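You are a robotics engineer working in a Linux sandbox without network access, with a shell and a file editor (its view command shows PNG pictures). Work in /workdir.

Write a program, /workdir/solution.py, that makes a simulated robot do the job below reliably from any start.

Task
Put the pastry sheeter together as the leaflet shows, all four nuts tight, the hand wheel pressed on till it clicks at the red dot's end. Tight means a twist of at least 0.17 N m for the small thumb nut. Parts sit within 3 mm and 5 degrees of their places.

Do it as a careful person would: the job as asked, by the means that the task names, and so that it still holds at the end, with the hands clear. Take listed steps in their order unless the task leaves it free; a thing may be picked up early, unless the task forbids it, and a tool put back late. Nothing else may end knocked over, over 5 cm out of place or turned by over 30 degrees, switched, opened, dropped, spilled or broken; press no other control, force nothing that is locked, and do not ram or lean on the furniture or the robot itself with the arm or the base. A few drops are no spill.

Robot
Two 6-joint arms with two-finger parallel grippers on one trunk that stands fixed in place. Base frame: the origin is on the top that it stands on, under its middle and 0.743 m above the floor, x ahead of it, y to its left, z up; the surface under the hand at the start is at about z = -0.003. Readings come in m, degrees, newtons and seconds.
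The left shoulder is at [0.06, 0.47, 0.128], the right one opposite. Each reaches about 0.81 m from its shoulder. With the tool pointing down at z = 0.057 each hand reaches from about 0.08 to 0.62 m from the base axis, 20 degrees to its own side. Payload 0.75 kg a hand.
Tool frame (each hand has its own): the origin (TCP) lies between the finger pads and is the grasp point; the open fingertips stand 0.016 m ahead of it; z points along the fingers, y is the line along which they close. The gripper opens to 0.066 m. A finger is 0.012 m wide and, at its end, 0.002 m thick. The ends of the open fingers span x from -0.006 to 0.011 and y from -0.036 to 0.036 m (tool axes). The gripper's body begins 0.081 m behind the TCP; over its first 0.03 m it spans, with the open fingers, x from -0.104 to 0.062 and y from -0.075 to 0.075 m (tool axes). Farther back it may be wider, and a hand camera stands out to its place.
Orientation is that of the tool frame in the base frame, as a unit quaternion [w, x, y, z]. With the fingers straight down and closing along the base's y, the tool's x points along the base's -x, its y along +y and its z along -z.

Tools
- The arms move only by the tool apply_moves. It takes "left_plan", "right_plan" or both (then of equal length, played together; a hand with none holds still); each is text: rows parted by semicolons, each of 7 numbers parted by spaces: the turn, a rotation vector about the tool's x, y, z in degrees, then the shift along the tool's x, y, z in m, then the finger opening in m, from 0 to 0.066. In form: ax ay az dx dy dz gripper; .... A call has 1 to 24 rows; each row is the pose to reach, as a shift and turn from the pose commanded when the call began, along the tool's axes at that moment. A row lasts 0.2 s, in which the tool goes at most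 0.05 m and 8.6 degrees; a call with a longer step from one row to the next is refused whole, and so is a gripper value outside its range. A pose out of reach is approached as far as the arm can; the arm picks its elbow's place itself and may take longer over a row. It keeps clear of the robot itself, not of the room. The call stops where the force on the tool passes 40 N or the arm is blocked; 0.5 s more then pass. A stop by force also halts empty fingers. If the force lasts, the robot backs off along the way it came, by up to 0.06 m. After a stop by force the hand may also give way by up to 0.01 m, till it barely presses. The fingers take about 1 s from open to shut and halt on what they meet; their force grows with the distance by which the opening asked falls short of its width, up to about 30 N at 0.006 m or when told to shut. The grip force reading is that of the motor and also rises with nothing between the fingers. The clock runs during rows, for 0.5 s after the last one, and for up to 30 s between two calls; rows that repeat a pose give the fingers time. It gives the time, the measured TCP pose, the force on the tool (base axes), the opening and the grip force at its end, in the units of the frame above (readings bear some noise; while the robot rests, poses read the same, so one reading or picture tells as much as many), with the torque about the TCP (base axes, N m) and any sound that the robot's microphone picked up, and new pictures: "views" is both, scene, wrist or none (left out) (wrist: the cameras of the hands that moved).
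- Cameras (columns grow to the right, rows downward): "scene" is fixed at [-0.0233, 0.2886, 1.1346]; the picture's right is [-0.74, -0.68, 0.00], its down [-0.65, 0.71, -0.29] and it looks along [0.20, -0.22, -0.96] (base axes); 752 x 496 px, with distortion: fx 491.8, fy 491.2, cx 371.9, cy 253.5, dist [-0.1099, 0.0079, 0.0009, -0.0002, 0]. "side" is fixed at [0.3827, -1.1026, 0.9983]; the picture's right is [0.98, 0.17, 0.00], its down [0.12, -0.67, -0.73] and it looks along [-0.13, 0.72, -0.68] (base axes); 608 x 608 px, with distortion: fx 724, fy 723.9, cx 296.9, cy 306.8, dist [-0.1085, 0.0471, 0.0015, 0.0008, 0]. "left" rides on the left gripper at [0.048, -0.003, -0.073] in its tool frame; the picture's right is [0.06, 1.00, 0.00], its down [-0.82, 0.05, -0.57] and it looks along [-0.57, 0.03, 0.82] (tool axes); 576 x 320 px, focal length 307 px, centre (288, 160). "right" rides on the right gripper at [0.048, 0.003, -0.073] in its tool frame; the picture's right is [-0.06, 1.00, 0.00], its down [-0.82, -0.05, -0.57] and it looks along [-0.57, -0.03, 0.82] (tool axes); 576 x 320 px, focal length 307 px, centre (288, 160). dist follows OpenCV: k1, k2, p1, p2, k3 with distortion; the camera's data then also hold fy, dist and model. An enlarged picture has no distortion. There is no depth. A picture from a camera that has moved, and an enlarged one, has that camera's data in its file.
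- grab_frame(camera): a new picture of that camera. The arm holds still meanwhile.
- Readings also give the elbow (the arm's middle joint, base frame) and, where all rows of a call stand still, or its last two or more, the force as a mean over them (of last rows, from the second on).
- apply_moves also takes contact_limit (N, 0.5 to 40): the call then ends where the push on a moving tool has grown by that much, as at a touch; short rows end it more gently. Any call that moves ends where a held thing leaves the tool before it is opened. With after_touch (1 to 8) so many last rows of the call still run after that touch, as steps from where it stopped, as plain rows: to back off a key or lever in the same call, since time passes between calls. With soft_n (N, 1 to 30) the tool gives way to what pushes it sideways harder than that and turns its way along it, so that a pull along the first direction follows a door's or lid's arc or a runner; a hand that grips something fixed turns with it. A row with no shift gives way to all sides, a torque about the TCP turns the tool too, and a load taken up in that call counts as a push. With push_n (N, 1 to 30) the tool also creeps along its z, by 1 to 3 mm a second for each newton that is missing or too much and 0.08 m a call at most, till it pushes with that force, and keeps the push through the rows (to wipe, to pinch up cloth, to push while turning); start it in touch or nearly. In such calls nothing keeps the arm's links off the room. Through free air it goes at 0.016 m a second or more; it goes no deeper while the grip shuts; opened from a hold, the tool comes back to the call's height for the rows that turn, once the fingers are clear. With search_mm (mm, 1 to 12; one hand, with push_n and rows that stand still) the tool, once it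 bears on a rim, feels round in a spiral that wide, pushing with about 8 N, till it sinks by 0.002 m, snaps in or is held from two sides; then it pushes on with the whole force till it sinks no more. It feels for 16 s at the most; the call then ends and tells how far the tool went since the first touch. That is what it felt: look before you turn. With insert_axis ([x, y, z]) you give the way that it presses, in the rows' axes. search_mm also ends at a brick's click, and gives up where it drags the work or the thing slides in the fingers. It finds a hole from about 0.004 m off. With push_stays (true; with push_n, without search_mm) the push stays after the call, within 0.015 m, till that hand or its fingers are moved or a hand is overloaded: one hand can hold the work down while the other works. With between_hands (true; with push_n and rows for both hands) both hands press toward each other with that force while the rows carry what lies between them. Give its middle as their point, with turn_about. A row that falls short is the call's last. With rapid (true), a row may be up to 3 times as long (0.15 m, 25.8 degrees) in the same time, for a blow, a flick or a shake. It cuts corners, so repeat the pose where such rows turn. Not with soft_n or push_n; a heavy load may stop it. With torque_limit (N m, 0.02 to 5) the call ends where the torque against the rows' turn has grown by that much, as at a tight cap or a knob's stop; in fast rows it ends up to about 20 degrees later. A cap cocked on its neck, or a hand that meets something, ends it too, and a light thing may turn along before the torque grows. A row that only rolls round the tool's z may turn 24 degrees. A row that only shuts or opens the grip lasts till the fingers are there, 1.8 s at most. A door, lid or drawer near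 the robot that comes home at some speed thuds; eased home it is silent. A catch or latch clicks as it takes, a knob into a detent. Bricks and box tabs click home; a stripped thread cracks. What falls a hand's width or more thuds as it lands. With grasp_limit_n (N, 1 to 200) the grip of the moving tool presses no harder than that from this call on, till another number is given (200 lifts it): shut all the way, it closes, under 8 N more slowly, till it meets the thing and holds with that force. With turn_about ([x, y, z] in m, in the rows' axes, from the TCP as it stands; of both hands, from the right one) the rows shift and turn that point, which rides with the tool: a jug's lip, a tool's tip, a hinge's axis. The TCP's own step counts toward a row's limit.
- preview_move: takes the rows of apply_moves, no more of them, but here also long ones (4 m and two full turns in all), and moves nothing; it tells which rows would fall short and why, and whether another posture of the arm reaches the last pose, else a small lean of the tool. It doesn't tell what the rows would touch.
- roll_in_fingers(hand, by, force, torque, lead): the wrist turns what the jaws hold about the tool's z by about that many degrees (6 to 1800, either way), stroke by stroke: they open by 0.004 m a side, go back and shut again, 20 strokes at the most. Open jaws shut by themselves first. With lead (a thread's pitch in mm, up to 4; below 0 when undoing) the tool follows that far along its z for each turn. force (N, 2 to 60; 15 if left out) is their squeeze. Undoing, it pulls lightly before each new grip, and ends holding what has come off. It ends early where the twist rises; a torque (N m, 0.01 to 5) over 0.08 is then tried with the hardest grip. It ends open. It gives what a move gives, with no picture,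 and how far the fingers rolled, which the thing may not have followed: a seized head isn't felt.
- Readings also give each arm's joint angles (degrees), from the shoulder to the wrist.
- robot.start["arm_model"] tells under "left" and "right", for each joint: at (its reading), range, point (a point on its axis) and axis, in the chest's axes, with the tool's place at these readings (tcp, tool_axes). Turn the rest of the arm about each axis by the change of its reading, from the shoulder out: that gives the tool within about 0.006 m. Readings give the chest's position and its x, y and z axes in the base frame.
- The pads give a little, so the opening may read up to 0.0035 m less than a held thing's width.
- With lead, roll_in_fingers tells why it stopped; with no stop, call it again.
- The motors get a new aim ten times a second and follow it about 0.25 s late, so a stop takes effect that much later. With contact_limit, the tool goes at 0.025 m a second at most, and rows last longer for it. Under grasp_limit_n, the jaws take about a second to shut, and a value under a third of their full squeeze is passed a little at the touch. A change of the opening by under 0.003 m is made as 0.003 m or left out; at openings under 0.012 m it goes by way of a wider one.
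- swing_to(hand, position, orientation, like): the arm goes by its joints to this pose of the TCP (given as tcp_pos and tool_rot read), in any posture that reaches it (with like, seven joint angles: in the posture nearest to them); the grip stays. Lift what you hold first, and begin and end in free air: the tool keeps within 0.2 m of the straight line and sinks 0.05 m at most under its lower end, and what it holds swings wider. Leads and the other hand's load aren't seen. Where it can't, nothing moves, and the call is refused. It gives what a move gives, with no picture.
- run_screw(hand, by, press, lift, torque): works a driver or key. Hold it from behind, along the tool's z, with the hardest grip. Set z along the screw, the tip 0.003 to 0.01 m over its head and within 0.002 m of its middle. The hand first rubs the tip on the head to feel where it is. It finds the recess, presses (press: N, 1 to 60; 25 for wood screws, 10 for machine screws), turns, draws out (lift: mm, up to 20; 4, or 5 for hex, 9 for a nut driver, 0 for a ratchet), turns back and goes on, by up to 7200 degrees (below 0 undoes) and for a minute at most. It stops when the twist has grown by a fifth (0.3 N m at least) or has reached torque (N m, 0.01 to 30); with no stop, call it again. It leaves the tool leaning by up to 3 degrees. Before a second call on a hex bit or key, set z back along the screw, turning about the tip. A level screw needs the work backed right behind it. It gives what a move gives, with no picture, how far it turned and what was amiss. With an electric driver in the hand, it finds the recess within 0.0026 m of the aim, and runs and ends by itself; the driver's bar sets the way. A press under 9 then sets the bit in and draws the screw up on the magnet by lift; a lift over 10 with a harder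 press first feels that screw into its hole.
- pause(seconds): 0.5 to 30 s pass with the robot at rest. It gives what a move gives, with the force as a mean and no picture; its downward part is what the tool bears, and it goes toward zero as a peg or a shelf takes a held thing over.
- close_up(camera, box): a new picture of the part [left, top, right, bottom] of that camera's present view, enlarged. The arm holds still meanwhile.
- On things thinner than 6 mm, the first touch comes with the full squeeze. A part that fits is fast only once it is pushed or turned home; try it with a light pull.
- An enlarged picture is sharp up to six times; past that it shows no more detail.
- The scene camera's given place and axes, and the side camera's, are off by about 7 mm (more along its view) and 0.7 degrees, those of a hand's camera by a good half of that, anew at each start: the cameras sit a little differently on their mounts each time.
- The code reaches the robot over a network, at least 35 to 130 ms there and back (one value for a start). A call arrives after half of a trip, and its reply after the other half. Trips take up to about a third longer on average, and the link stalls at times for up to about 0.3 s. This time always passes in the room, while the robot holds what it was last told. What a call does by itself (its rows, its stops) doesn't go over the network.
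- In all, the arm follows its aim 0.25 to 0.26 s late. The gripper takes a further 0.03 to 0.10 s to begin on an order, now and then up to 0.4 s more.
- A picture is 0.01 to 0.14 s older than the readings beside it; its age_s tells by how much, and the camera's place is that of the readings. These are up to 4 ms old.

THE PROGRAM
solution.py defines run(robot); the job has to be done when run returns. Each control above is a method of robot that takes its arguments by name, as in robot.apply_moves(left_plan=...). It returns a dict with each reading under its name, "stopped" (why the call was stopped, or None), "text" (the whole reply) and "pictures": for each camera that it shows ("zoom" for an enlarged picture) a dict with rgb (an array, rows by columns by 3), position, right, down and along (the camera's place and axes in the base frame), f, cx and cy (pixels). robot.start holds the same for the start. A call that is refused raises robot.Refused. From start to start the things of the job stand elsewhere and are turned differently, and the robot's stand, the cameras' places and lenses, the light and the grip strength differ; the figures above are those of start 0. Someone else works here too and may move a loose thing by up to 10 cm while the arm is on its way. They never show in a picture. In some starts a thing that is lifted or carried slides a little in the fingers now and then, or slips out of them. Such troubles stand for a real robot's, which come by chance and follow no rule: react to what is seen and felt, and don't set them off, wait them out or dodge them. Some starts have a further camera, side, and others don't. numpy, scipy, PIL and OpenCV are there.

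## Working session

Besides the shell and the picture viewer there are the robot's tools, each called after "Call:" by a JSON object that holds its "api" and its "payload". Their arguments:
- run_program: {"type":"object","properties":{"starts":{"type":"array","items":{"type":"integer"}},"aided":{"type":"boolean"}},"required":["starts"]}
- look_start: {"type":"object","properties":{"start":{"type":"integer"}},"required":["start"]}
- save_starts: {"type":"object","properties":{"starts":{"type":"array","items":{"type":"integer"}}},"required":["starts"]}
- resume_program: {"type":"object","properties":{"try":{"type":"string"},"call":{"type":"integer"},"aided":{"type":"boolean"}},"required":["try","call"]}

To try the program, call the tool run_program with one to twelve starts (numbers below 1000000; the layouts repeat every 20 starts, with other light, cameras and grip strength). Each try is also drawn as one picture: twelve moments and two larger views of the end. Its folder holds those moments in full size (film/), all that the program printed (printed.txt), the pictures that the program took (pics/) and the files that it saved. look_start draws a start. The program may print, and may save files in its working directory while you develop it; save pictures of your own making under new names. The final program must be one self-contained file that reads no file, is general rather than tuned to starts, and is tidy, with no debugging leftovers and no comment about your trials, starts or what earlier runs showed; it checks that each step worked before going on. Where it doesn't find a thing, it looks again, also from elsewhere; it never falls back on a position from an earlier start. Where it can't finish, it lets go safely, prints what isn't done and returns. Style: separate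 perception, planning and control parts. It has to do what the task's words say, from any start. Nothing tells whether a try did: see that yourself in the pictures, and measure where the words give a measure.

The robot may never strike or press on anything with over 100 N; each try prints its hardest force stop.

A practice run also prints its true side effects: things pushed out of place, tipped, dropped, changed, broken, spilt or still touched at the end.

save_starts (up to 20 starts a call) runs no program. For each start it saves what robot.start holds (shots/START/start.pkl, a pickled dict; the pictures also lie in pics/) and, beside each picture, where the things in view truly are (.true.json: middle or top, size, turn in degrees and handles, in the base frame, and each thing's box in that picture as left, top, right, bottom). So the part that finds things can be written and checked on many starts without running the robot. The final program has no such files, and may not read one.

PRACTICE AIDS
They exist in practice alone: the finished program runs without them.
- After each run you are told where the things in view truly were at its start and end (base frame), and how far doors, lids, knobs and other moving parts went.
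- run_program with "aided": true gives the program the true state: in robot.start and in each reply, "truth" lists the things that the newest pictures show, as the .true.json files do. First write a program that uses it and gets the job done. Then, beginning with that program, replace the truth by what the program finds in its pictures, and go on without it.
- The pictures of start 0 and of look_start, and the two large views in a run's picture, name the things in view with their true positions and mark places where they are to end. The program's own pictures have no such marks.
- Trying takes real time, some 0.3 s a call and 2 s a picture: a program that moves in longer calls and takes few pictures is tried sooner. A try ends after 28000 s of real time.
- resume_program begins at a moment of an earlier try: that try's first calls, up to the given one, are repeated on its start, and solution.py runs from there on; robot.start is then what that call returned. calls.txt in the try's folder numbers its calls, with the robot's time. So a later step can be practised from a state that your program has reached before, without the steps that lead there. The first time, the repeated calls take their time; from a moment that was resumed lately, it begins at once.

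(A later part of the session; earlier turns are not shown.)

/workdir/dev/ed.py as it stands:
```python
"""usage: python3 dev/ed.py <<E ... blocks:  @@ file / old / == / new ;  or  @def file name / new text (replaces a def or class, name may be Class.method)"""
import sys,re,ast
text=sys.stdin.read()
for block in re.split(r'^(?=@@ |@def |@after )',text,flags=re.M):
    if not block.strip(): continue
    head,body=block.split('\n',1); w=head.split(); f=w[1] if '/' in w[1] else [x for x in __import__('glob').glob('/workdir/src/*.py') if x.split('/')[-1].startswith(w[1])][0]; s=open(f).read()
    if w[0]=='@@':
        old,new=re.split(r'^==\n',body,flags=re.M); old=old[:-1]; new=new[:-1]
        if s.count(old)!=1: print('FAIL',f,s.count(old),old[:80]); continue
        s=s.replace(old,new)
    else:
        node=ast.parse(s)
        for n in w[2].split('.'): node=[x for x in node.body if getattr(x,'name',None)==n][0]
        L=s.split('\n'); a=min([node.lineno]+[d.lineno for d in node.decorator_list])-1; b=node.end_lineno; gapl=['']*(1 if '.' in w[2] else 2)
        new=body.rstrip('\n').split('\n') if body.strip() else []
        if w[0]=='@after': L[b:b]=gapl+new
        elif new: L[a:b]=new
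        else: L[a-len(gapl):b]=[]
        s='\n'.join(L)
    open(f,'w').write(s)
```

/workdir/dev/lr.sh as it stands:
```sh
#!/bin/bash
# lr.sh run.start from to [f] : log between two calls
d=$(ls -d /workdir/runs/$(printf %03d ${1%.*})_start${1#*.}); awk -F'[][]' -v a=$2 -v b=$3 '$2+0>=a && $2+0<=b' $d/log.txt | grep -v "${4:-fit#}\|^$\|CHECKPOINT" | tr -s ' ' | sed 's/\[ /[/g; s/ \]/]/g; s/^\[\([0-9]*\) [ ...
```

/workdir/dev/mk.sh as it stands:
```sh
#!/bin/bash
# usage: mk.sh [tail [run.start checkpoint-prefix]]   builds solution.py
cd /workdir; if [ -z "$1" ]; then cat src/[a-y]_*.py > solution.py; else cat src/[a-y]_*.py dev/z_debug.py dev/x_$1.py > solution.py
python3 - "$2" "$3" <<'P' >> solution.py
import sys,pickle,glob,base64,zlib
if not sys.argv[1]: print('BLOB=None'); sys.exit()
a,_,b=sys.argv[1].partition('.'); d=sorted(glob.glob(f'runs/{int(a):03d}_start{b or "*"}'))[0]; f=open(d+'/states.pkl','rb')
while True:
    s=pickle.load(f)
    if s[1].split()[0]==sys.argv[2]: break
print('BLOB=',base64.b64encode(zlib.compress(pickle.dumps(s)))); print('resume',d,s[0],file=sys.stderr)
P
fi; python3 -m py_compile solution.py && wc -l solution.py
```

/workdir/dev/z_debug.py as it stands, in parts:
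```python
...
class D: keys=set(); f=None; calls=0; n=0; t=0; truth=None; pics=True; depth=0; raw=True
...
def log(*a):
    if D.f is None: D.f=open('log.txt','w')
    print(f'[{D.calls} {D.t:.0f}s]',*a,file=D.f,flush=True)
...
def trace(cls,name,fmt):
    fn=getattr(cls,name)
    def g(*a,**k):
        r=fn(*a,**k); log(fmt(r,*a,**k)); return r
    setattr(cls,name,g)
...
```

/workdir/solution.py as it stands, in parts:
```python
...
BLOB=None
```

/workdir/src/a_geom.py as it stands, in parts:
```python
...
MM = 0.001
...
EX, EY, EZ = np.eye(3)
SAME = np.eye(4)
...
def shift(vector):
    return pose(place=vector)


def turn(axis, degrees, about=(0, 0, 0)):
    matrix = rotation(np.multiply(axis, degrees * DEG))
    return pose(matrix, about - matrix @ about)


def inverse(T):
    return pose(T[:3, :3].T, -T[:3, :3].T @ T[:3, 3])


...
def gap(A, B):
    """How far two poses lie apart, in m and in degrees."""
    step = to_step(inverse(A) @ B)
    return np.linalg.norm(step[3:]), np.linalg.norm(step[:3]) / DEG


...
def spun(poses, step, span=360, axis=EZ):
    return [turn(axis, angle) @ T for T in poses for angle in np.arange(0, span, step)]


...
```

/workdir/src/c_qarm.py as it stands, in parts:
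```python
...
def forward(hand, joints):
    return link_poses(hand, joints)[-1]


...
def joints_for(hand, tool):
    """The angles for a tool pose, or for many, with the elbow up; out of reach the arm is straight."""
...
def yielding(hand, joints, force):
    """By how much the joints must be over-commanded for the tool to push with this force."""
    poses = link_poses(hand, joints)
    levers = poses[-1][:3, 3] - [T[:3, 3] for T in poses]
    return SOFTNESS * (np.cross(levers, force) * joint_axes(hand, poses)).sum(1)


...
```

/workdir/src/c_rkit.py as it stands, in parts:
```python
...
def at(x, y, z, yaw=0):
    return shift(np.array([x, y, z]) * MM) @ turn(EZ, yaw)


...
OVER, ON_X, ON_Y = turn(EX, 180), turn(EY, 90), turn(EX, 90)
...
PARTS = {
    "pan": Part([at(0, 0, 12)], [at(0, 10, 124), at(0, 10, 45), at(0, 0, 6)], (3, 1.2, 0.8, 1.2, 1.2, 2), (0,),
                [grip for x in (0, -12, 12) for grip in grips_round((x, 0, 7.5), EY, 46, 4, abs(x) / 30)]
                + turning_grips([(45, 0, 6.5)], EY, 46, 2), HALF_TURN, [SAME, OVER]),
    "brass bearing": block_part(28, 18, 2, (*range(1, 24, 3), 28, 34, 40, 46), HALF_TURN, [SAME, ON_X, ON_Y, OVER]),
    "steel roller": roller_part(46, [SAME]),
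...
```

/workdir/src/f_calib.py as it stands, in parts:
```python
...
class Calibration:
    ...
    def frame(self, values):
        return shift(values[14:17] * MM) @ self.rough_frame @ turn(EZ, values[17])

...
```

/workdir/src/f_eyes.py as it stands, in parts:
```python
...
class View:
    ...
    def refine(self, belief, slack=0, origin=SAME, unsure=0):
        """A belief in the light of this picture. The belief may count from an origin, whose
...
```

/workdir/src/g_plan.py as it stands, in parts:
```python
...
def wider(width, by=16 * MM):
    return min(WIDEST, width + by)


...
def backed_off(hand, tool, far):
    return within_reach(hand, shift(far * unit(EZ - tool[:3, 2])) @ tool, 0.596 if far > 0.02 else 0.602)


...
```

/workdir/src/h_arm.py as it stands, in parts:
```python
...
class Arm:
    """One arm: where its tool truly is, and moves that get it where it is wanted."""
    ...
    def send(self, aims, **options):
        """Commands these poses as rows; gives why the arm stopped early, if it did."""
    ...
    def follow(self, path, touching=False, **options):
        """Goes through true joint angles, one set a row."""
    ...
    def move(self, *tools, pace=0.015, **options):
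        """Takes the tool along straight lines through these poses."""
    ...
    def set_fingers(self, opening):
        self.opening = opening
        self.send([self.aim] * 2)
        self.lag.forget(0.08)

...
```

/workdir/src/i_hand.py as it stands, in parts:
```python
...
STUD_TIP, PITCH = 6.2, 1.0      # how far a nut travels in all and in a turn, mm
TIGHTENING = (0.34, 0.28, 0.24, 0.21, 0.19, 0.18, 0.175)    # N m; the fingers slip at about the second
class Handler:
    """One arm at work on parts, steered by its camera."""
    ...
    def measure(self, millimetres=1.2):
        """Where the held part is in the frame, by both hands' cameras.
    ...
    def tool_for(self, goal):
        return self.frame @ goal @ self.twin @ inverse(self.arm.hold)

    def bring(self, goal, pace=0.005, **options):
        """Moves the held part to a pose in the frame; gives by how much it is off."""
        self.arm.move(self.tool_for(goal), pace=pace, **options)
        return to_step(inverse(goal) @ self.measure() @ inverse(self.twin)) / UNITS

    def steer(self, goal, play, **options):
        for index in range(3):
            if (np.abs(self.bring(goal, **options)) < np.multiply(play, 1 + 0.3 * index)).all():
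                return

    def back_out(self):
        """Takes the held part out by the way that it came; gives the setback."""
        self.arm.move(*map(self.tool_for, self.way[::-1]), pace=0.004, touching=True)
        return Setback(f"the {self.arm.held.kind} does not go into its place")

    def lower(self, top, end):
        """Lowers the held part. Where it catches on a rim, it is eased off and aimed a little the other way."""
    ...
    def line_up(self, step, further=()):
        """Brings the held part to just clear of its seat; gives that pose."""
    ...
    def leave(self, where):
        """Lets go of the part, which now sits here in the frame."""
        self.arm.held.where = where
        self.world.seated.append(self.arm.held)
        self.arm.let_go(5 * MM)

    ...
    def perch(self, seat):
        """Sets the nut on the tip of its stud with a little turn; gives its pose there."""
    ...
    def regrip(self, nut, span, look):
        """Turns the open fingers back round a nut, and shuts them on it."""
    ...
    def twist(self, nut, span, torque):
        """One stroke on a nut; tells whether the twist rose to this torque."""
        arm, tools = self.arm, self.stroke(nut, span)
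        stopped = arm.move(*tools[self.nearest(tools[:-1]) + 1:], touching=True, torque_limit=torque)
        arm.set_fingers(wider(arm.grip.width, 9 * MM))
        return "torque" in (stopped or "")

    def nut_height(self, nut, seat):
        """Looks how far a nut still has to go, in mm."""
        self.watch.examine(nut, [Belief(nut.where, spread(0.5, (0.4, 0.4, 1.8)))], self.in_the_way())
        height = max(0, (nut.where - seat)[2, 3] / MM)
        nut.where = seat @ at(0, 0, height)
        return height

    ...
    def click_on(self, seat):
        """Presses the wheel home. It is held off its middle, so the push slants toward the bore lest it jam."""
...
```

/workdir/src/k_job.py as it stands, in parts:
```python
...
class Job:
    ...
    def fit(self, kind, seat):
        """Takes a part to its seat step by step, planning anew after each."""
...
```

```bash
cd /workdir && python3 dev/ed.py <<'E'
@@ c_rkit
                spun([SAME], 15), [SAME, ON_Y, OVER], steady=2),
==
                spun([SAME], 15), [SAME, ON_Y, OVER, turn(EY, 43)], steady=2),
@@ f_eyes
    rest: np.ndarray = None     # the step that the last view put down to the camera's place
==
    rest: np.ndarray = None     # the step that the last view put down to the camera's place
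    count: int = 0              # of the edge points in that view
@@ f_eyes
fit.strain ** 2, np.dot(unsure, pull))
==
fit.strain ** 2, np.dot(unsure, pull), fit.count)
@@ f_eyes
        best = max((view.refine(belief, belief.doubt) for belief in beliefs), key=lambda belief: belief.score)
==
        tried = [view.refine(belief, belief.doubt) for belief in beliefs]
        best = max(tried, key=lambda belief: belief.score * min(1, belief.count / (0.7 * tried[0].count + 1)))
@after h_arm Knock
class Askew(Setback):
    """A part does not sit in the fingers as it was thought to."""
@@ h_arm
            self.aim = batch[-1]
            if stopped:
==
            self.aim = batch[-1]
            if gap(self.aim, self.told)[0] > 0.8 * LEASH and np.linalg.norm(self.force) < 8:
                stopped = stopped or "the command was dropped"
            if stopped:
@@ h_arm
class Setback(Exception):
==
LEASH = 0.07    # the robot drops a command that lies much farther than this from its tool


class Setback(Exception):
@def h_arm Arm.press
    def press(self, direction, force, farthest):
        """Presses on in a direction ever harder, till there is a click, this force or this much way; then eases off.

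        What lies beyond the leash is given in one push."""
        start, excess = self.tool, yielding(self.hand, self.joints, force)
        lasting = min(1, LEASH / gap(start, forward(self.hand, self.joints + excess))[0])
        for share in [*np.arange(1, 12 * lasting) / 12, 1]:
            gone = (self.tool - start)[:3, 3] @ direction
            if self.clicks or gone > farthest or np.linalg.norm(self.force) > 34:
                break
            if self.follow([joints_for(self.hand, shift((gone + MM) * direction) @ start) + share * excess], True):
                break
        self.send([self.aim])
        self.follow([self.joints], True)
@@ i_hand
        self.hold_doubt = self.watch = self.way = None
==
        self.hold_doubt = self.hold_score = self.watch = self.way = None
@@ i_hand
        arm.hold, self.hold_doubt = best.where, best.doubt
        where
==
        arm.hold, self.hold_doubt, self.hold_score = best.where, best.doubt, best.score
        where
@@ i_hand
        """Lowers the held part. Where it catches on a rim, it is eased off and aimed a little the other way."""
==
        """Lowers the held part; gives by how much it is off in the end.

        Where it catches on a rim, it is eased off and aimed a little the other way."""
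@@ i_hand
length - 6)):
                return
==
length - 6)):
                return error
@@ i_hand
        self.steer(self.way[-1], part.play)
        return self.way[-1]
==
        self.steer(self.way[-1], part.play)
        if self.hold_score < 0.8 and len(self.world.mishaps) < 3:
            raise Askew(f"the {step.thing.kind} sits askew in the fingers")
        return self.way[-1]
@@ i_hand
        self.lower(top, end)
        self.leave(seat)
==
        if np.abs(self.lower(top, end)[3:5]).max() > 1 and not step.drop:
            self.steer(end, (30, 30, 2, 0.9, 0.9, 30), pace=0.002, touching=True)
        self.leave(seat)
@@ i_hand
        for _ in range(5):
            self.arm.move(self.tool_for(tip), pace=0.002, touching=True)
==
        for attempt in range(5):
            self.arm.move(self.tool_for(tip), pace=0.002, touching=True)
@@ i_hand
(4, 4, 180, 1.4, 1.4, 1.0)).all():
==
(4, 4, 180, 1.4, 1.4, 1 + 0.15 * attempt)).all():
@def i_hand Handler.screw_on
    def run_down(self, nut, seat, span):
        """Turns a nut stroke by stroke; tells whether it has come down on its seat."""
        stalls = 0
        for count in range(int(2.2 * 360 * STUD_TIP / PITCH / span)):
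            stalls = stalls + 1 if self.twist(nut, span, 0.14) else 0
            nut.where = nut.where @ at(0, 0, -0.9 * PITCH * span / 360 * (not stalls))
            look = stalls or count % int(600 / span) == 0
            is_down = look and self.nut_height(nut, seat) < min(1.2 * stalls, 3)
            self.regrip(nut, span, look)
            if is_down:
                return True
        return False

    def tighten(self, nut, span):
        for torque in TIGHTENING:
            if self.twist(nut, min(span, 60), torque):
                return True
            self.regrip(nut, span, False)
        return False

    def screw_on(self, step):
        arm, nut, seat, span = self.arm, step.thing, step.where, step.span
        self.line_up(step, [turn(EZ, -span / 2), turn(EZ, -span)])
        nut.where, arm.held = self.perch(seat), None
        self.world.seated.append(nut)
        if self.run_down(nut, seat, span):
            nut.where = seat
            nut.fast = self.tighten(nut, span)
        arm.set_fingers(wider(arm.grip.width, 9 * MM))
        arm.move(backed_off(self.hand, arm.tool, 0.04))
        return nut.fast
@@ i_hand
        for aside in [SAME] * 2 + spun([at(0, 2.5, 0), at(0, 5, 0)], 90, axis=EX):
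            self.steer(top @ aside, PARTS["wheel"].play)
            if self.bring(step.where @ at(7, 0, 0) @ shift(aside[:3, 3]), 0.002, touching=True)[3] < 3.5:
==
        for aside in [SAME] * 3 + [shift(T[:3, 3]) for T in spun([at(0, 1.2, 0), at(0, 2.5, 0)], 90, axis=EX)]:
            self.steer(top @ aside, PARTS["wheel"].play)
            if self.bring(step.where @ at(5, 0, 0) @ aside, 0.002, touching=True)[3] < 5.5:
E
grep -n "def spun" -A5 src/a_geom.py; grep -n "def roller_solids" -A8 src/c_parts.py;  grep -n "def wheel_solids" -A12 src/c_parts.py; grep -n '"steel roller"' src/c_parts.py
for f in runs/04[3-9]_*/log.txt runs/05*/log.txt; do grep -v "fit#" $f | grep -B1 "slipped out" | tr -s ' ' | cut -c1-58 | sed 's/^\[\([0-9]*\) [0-9]*s\]/\1/; s/SETBACK.*//' | grep -v "^--" | tr '\n' '|' | sed "s|^|${f:5:11} |"; done | fold -w 2000
```

```text
131:def spun(poses, step, span=360, axis=EZ):
132-    return [turn(axis, angle) @ T for T in poses for angle in np.arange(0, span, step)]
133-
134-
135-def wrapped(degrees):
136-    return (degrees + 180) % 360 - 180
48:def roller_solids(drive_end, colour):
49-    solids = [cylinder((-60, 0, 0), (60, 0, 0), 18.1, colour, 0.8, 3)]
50-    for s, end in ((-1, 98), (1, drive_end)):
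51-        solids += [cylinder((s * 60, 0, 0), (s * 74.4, 0, 0), 8, "steel", taper=2.4),
52-                   cylinder((s * 74.4, 0, 0), (s * end, 0, 0), 5, "steel", taper=1.2)]
53-    return solids, []
54-
55-
56-def board_solids():
76:def wheel_solids():
77-    return ([cylinder((-5.7, 0, 0), (5.7, 0, 0), 30, "red", 0.5),
78-             cylinder((-16.4, 0, 0), (-5.7, 0, 0), 11.5, "red"),
79-             cylinder((5.7, 0, 20.2), (31, 0, 20.2), 6.05, "black", taper=1.5)],
80-            [circle((-16.4, 0, 0), -EX, 6.9)])
81-
82-
83-def roller_rest_solids():
84-    chocks = [box((s * 33.6, s * 44.8), (y + u * 13.4, y + u * 19.6), (4.5, 11.5), "brown", 0.6)
85-              for s in SIDES for u in SIDES for y in (-35, 35)]
86-    return [box((-45.2, 45.2), (-59.3, 59.3), (0, 4.5), "brown", 0.8)] + chocks, []
87-
88-
114:    "steel roller": lambda: roller_solids(118, "steel"),
043_start20 1444 z=123 err [-0.7 -0.2 -0.5 2.2 -1.8 3.7] F [6 |1445 |1746 |1767 |2034 > apply_moves stopped in row 21 (right hand):|2034 |044_start31 625 > apply_moves stopped in row 6 (left hand): the|625 |797 > apply_moves stopped in row 5 (right hand): th|797 |044_start32 158 > apply_moves stopped in row 5 (left hand): the|158 |807 > apply_moves stopped in row 5 (left hand): th|807 |044_start34 229 > apply_moves stopped in row 6 (left hand): the|229 |337 > apply_moves stopped in row 5 (left hand): the|337 |048_start33 2035 > apply_moves heard: thud | stopped in row 5 |2035 |051_start37 394 > apply_moves stopped in row 5 (right hand): th|394 |820 > apply_moves stopped in row 5 (right hand): t|820 |1281 > apply_moves stopped in row 5 (left hand): t|1281 |051_start41 404 > apply_moves stopped in row 7 (right hand): th|404 |811 > apply_moves stopped in row 5 (left hand): th|811 |051_start42 1104 > apply_moves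 stopped in row 4 (left hand): t|1104 |051_start44 451 > apply_moves stopped in row 5 (left hand): the|451 |936 > apply_moves stopped in row 5 (right hand): t|936 |1387 > apply_moves stopped in row 5 (left hand): t|1387 |
```

```bash
cd /workdir && python3 dev/ed.py <<'E'
@@ dev/z_debug.py
            return r
        return call
==
            if D.depth: log('    F',np.round(r[D.depth.hand+'_ft_force']),round(np.linalg.norm(D.depth.aim[:3,3]-r[D.depth.hand+'_tcp_pos'])/MM),np.round(r[D.depth.hand+'_tcp_pos'],4)/MM)
            return r
        return call
@@ dev/z_debug.py
trace(Arm,'press',
==
_press=Arm.press
def press(s,*a):
    D.depth=s if BLOB else 0
    try: _press(s,*a)
    finally: D.depth=0
Arm.press=press
trace(Arm,'press',
E
dev/mk.sh go 51.43 18
```

```text
3226 solution.py
resume runs/051_start43 1558
```

Call:
{"api": "resume_program", "payload": {"try": "051_start43", "call": 1558, "aided": true}}

```text
start 43: the program ran to its end; ended at 2669 s after 119 calls; force stops 0; side effects: none; picture: runs/052_start43/film.png
truly, at the start (base frame, m): sheeter frame middle [0.384, 0.044, 0.063], turned 167.0 degrees; flour pan middle [0.469, 0.452, 0.0], turned 83.0 degrees; brass bearing middle [0.316, -0.275, 0.003], turned -168.0 degrees; blue gap block middle [0.501, -0.42, 0.014], turned -37.0 degrees; blue gap block middle [0.273, -0.465, 0.014], turned 132.0 degrees; black bearing middle [0.592, -0.341, 0.006], turned 112.0 degrees; black bearing middle [0.118, -0.096, 0.006], turned -169.0 degrees; steel drive roller middle [0.222, 0.355, 0.019], turned 160.0 degrees; white upper roller middle [0.295, 0.339, 0.019], turned 160.0 degrees; clamp bar middle [0.361, -0.144, -0.001], turned 104.0 degrees; feed board middle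 [0.472, 0.244, 0.02], turned -128.0 degrees; clamp bar middle [0.46, -0.22, -0.001], turned -49.0 degrees; feed board middle [0.6, 0.452, 0.02], turned -140.0 degrees; finger guard middle [0.198, 0.088, 0.019], turned -109.0 degrees; small thumb nut middle [0.37, -0.232, 0.002], turned 96.0 degrees; small thumb nut middle [0.413, -0.317, 0.002], turned 148.0 degrees
truly, at the end (base frame, m): sheeter frame middle [0.384, 0.044, 0.063], turned 167.0 degrees; flour pan middle [0.385, 0.042, 0.015], turned 167.0 degrees; brass bearing middle [0.474, 0.023, 0.035], turned 167.0 degrees; brass bearing middle [0.294, 0.063, 0.035], turned -12.0 degrees; blue gap block middle [0.294, 0.063, 0.066], turned 168.0 degrees; blue gap block middle [0.474, 0.023, 0.066], turned -13.0 degrees; black bearing middle [0.473, 0.023, 0.1], turned 167.0 degrees; black bearing middle [0.295, 0.063, 0.1], turned 167.0 degrees; steel drive roller middle [0.375, 0.045, 0.044], turned 78.0 degrees; white upper roller middle [0.384, 0.044, 0.086], turned -103.0 degrees; clamp bar middle [0.473, 0.024, 0.119], turned 167.0 degrees; feed board middle [0.373, -0.008, 0.035], turned -13.0 degrees; clamp bar middle [0.294, 0.064, 0.119], turned -13.0 degrees; feed board middle [0.395, 0.095, 0.035], turned 167.0 degrees; finger guard middle [0.392, 0.076, 0.094], turned -13.0 degrees; small thumb nut middle [0.467, -0.004, 0.134], turned 33.0 degrees
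The sheeter is put together.
```

```bash
cd /workdir; dev/lr.sh 52.43 1595 1700 | sed 's/slip.*//' | cut -c1-110
```

```text
1597 z=49 err [.4 .1 .1 -1.5 .3 .2] F [2 5 -1] 
1600 z=49 err [.3 -0 0 7.1 .2 -.2] F [-2 0 -1] 
1603 z=49 err [-.7 -.3 .4 -.7 -.9 .1] F [2 6 0] 
1606 z=49 err [.5 .1 -.2 -.8 -1.2 0] F [-2 -5 -1] 
1609 z=49 err [.3 .1 -.1 -.1 -.8 -0] F [1 6 -1] 
1612 z=49 err [.2 0 0 6.5 .3 -.9] F [0 4 0] 
1615 z=49 err [.4 -.1 .3 -.5 .3 -0] F [2 6 0] 
1618 z=49 err [.4 .1 .4 6.3 1 -1.3] F [-2 -1 1] 
1621 z=49 err [-1.1 -.1 .3 -0 -.3 1.4] F [1 5 -1] 
1624 z=49 err [-.1 -.4 .3 -.1 -.6 1.1] F [-1 -6 0] 
1627 z=49 err [.3 .1 -.4 -.8 -0 1.1] F [1 1 0] 
1630 z=49 err [.4 .1 -.2 .6 .9 -.5] F [0 0 -2] 
1633 z=49 err [.4 -.1 0 3.6 .3 -.7] F [-2 -3 2] 
1636 z=49 err [.3 -.3 .2 3.6 .4 -.7] F [-1 5 0] 
1639 z=49 err [-.7 -.3 .4 3.3 0 -.5] F [0 4 -1] 
1640 F [-3 2 4] 25 [237.5 8.2 76.2]
1641 F [-4 0 6] 10 [238 80 76.1]
1642 F [-5 3 7] 19 [238 79.7 76]
1643 F [-5 6 9] 27 [238.2 79.5 76]
1644 F [-8 4 11] 36 [238.4 79.2 75.8]
1645 F [-10 6 11] 45 [238.4 78.9 75.7]
1646 F [-11 6 10] 55 [238.4 78.6 75.6]
1647 > apply_moves stopped in row 2 (right hand): the arm was blocked; the commanded pose is now the measured 
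1647 F [-1 -1 1] 64 [237.7 78.3 76.1]
1648 F [-1 -2 1] 18 [237.5 78.1 76.2]
1649 F [-2 -1 0] 18 [237.5 78.1 76.2]
1649 PRESSED right 1N clicks 0 F [-2 -1 0]
1654 z=49 err [-.6 .1 .4 1.5 .8 -1.1] F [-2 -5 2] 
1655 F [-3 2 6] 15 [236.4 81.1 74.9]
1656 F [-5 1 7] 13 [236.8 8.2 74.4]
1657 F [-7 3 10] 23 [236.9 8.1 74.3]
1658 F [-10 3 11] 35 [237 79.8 74.2]
1659 F [-10 8 14] 46 [237.1 79.6 74.2]
1660 F [-14 6 12] 58 [237.2 79.4 74.2]
1661 > apply_moves heard: snap | stopped in row 3 (right hand): the arm was blocked; the commanded pose is now
1661 F [0 -2 1] 68 [238.1 78.1 75.2]
1662 F [-1 -3 1] 18 [238 78.1 75.3]
1663 F [-1 -1 -0] 18 [238 78.1 75.3]
1663 PRESSED right 0N clicks 1 F [-1 -1 -0]
1667 SEATED wheel [0 0 0 0 0 0] s=.49 ok=1 
1673 END []
```

```bash
cd /workdir && python3 dev/ed.py <<'E'
@@ h_arm
        lasting = min(1, LEASH / gap(start, forward(self.hand, self.joints + excess))[0])
        for share in [*np.arange(1, 12 * lasting) / 12, 1]:
==
        lasting = min(1, LEASH / gap(start, forward(self.hand, self.joints + excess))[0])
        rise = 2.5 / np.linalg.norm(force)
        for share in [*np.arange(rise, lasting, rise), 1]:
@@ i_hand
        for newtons in (24, 30, 30):
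==
        for newtons in (24, 30, 33):
@def i_hand Handler.slide_on
    def enter(self, top, seat):
        """Starts the wheel on its shaft with a light push; tells whether that has worked."""
        inward = -self.frame[:3, 0]
        for newtons in (5, 7, 9):
            self.arm.move(self.tool_for(seat @ at(7, 0, 0)), pace=0.002, touching=True)
            self.arm.press(inward, newtons * inward, 4 * MM)
            if (inverse(seat) @ self.measure(2.5))[0, 3] < 9.5 * MM * self.world.kit.scale:
                return True
            self.steer(top, PARTS["wheel"].play)
        return False

    def slide_on(self, step):
        arm, wheel = self.arm, step.thing
        arm.clicks = 0
        if self.enter(self.line_up(step), step.where):
            hold = arm.hold
            self.click_on(step.where)
            arm.hold = hold
        if not arm.clicks:
            raise self.back_out()
        wheel.fast, tool = True, self.tool_for(step.where)
        self.leave(step.where @ step.twin)
        arm.move(tool, backed_off(self.hand, tool, 0.05), pace=0.006)
        return True
E
dev/mk.sh go 51.43 18
```

```text
3235 solution.py
resume runs/051_start43 1558
```

Call:
{"api": "resume_program", "payload": {"try": "051_start43", "call": 1558, "aided": true}}

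```text
start 43: the program ran to its end; ended at 2645 s after 87 calls; force stops 0; side effects: none; picture: runs/053_start43/film.png
truly, at the start (base frame, m): sheeter frame middle [0.384, 0.044, 0.063], turned 167.0 degrees; flour pan middle [0.469, 0.452, 0.0], turned 83.0 degrees; brass bearing middle [0.316, -0.275, 0.003], turned -168.0 degrees; blue gap block middle [0.501, -0.42, 0.014], turned -37.0 degrees; blue gap block middle [0.273, -0.465, 0.014], turned 132.0 degrees; black bearing middle [0.592, -0.341, 0.006], turned 112.0 degrees; black bearing middle [0.118, -0.096, 0.006], turned -169.0 degrees; steel drive roller middle [0.222, 0.355, 0.019], turned 160.0 degrees; white upper roller middle [0.295, 0.339, 0.019], turned 160.0 degrees; clamp bar middle [0.361, -0.144, -0.001], turned 104.0 degrees; feed board middle [0.472, 0.244, 0.02], turned -128.0 degrees; clamp bar middle [0.46, -0.22, -0.001], turned -49.0 degrees; feed board middle [0.6, 0.452, 0.02], turned -140.0 degrees; finger guard middle [0.198, 0.088, 0.019], turned -109.0 degrees; small thumb nut middle [0.37, -0.232, 0.002], turned 96.0 degrees; small thumb nut middle [0.413, -0.317, 0.002], turned 148.0 degrees
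truly, at the end (base frame, m): sheeter frame middle [0.384, 0.044, 0.063], turned 167.0 degrees; flour pan middle [0.385, 0.042, 0.015], turned 167.0 degrees; brass bearing middle [0.474, 0.023, 0.035], turned 167.0 degrees; brass bearing middle [0.294, 0.063, 0.035], turned -13.0 degrees; blue gap block middle [0.294, 0.064, 0.066], turned 168.0 degrees; blue gap block middle [0.474, 0.023, 0.066], turned -13.0 degrees; black bearing middle [0.473, 0.023, 0.1], turned 167.0 degrees; black bearing middle [0.295, 0.064, 0.1], turned 168.0 degrees; steel drive roller middle [0.375, 0.045, 0.044], turned 77.0 degrees; white upper roller middle [0.384, 0.044, 0.086], turned -103.0 degrees; clamp bar middle [0.473, 0.024, 0.119], turned 167.0 degrees; feed board middle [0.373, -0.008, 0.035], turned -13.0 degrees; clamp bar middle [0.294, 0.064, 0.119], turned -13.0 degrees; feed board middle [0.395, 0.095, 0.035], turned 167.0 degrees; finger guard middle [0.392, 0.076, 0.094], turned -13.0 degrees; small thumb nut middle [0.467, -0.004, 0.134], turned 33.0 degrees
The sheeter is put together.
```

```bash
cd /workdir; dev/lr.sh 53.43 1595 1700 | sed 's/slip.*//' | cut -c1-110
```

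```text
1596 F [-3 -2 -2] 24 [237.2 79.1 76.3]
1597 F [-2 -2 -2] 19 [237.2 79.1 76.3]
1598 F [-1 -4 -3] 18 [237 78.8 76.7]
1598 PRESSED right 0N clicks 0 F [-1 -4 -3]
1603 z=49 err [.5 .2 .1 1.9 .3 -.8] F [-3 -7 -1] 
1604 F [-2 0 4] 15 [237.1 81.6 74.7]
1605 F [-3 3 4] 12 [237.1 81.4 74.4]
1606 F [-6 3 6] 20 [237.3 81 74.2]
1607 F [-6 4 7] 29 [237.3 8.1 73.8]
1608 F [-8 6 10] 39 [237.5 8.1 73.7]
1609 F [-10 7 10] 49 [237.6 79.9 73.7]
1610 F [-11 9 12] 59 [237.7 79.8 73.6]
1611 > apply_moves stopped in row 2 (right hand): the arm was blocked; the commanded pose is now the measured 
1611 F [-0 -2 1] 69 [236.8 79.2 74.3]
1612 F [-2 -1 1] 18 [236.7 79.2 74.3]
1613 F [-2 -2 1] 18 [236.7 79.2 74.3]
1613 PRESSED right 1N clicks 0 F [-2 -2 1]
1618 z=49 err [.3 .1 .3 1.8 1.2 -1.3] F [1 4 2] 
1621 z=49 err [.3 .1 .4 1.9 1.1 -1.2] F [-2 -3 0] 
1622 F [-3 2 10] 24 [236.2 8.9 73.6]
1623 F [-4 4 9] 12 [236.4 8.8 73.4]
1624 F [-6 2 8] 20 [236.7 8.6 73.4]
1625 F [-8 3 12] 30 [236.9 8.3 73.3]
1626 F [-9 6 14] 39 [237 8.2 73.2]
1627 F [-10 6 13] 49 [237.1 79.9 73.4]
1628 F [-12 7 14] 59 [237 79.3 73.2]
1629 > apply_moves heard: snap | stopped in row 3 (right hand): the arm was blocked; the commanded pose is now
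1629 F [0 -2 2] 67 [237.8 78 74.1]
1630 F [-1 -2 2] 18 [237.8 78.1 74.2]
1631 F [-0 -1 2] 18 [237.8 78.2 74.3]
1631 PRESSED right 0N clicks 1 F [-0 -1 2]
1635 SEATED wheel [0 0 0 0 0 0] s=.48 ok=1 
1641 END []
```

```bash
cd /workdir && sed -i 's/for newtons in (24, 30, 33):/for newtons in (26, 32, 36):/' src/i_hand.py && dev/mk.sh go; python3 -m pyflakes solution.py 2>&1 | head -5
```

```text
3235 solution.py
python3.13: No module named pyflakes
```

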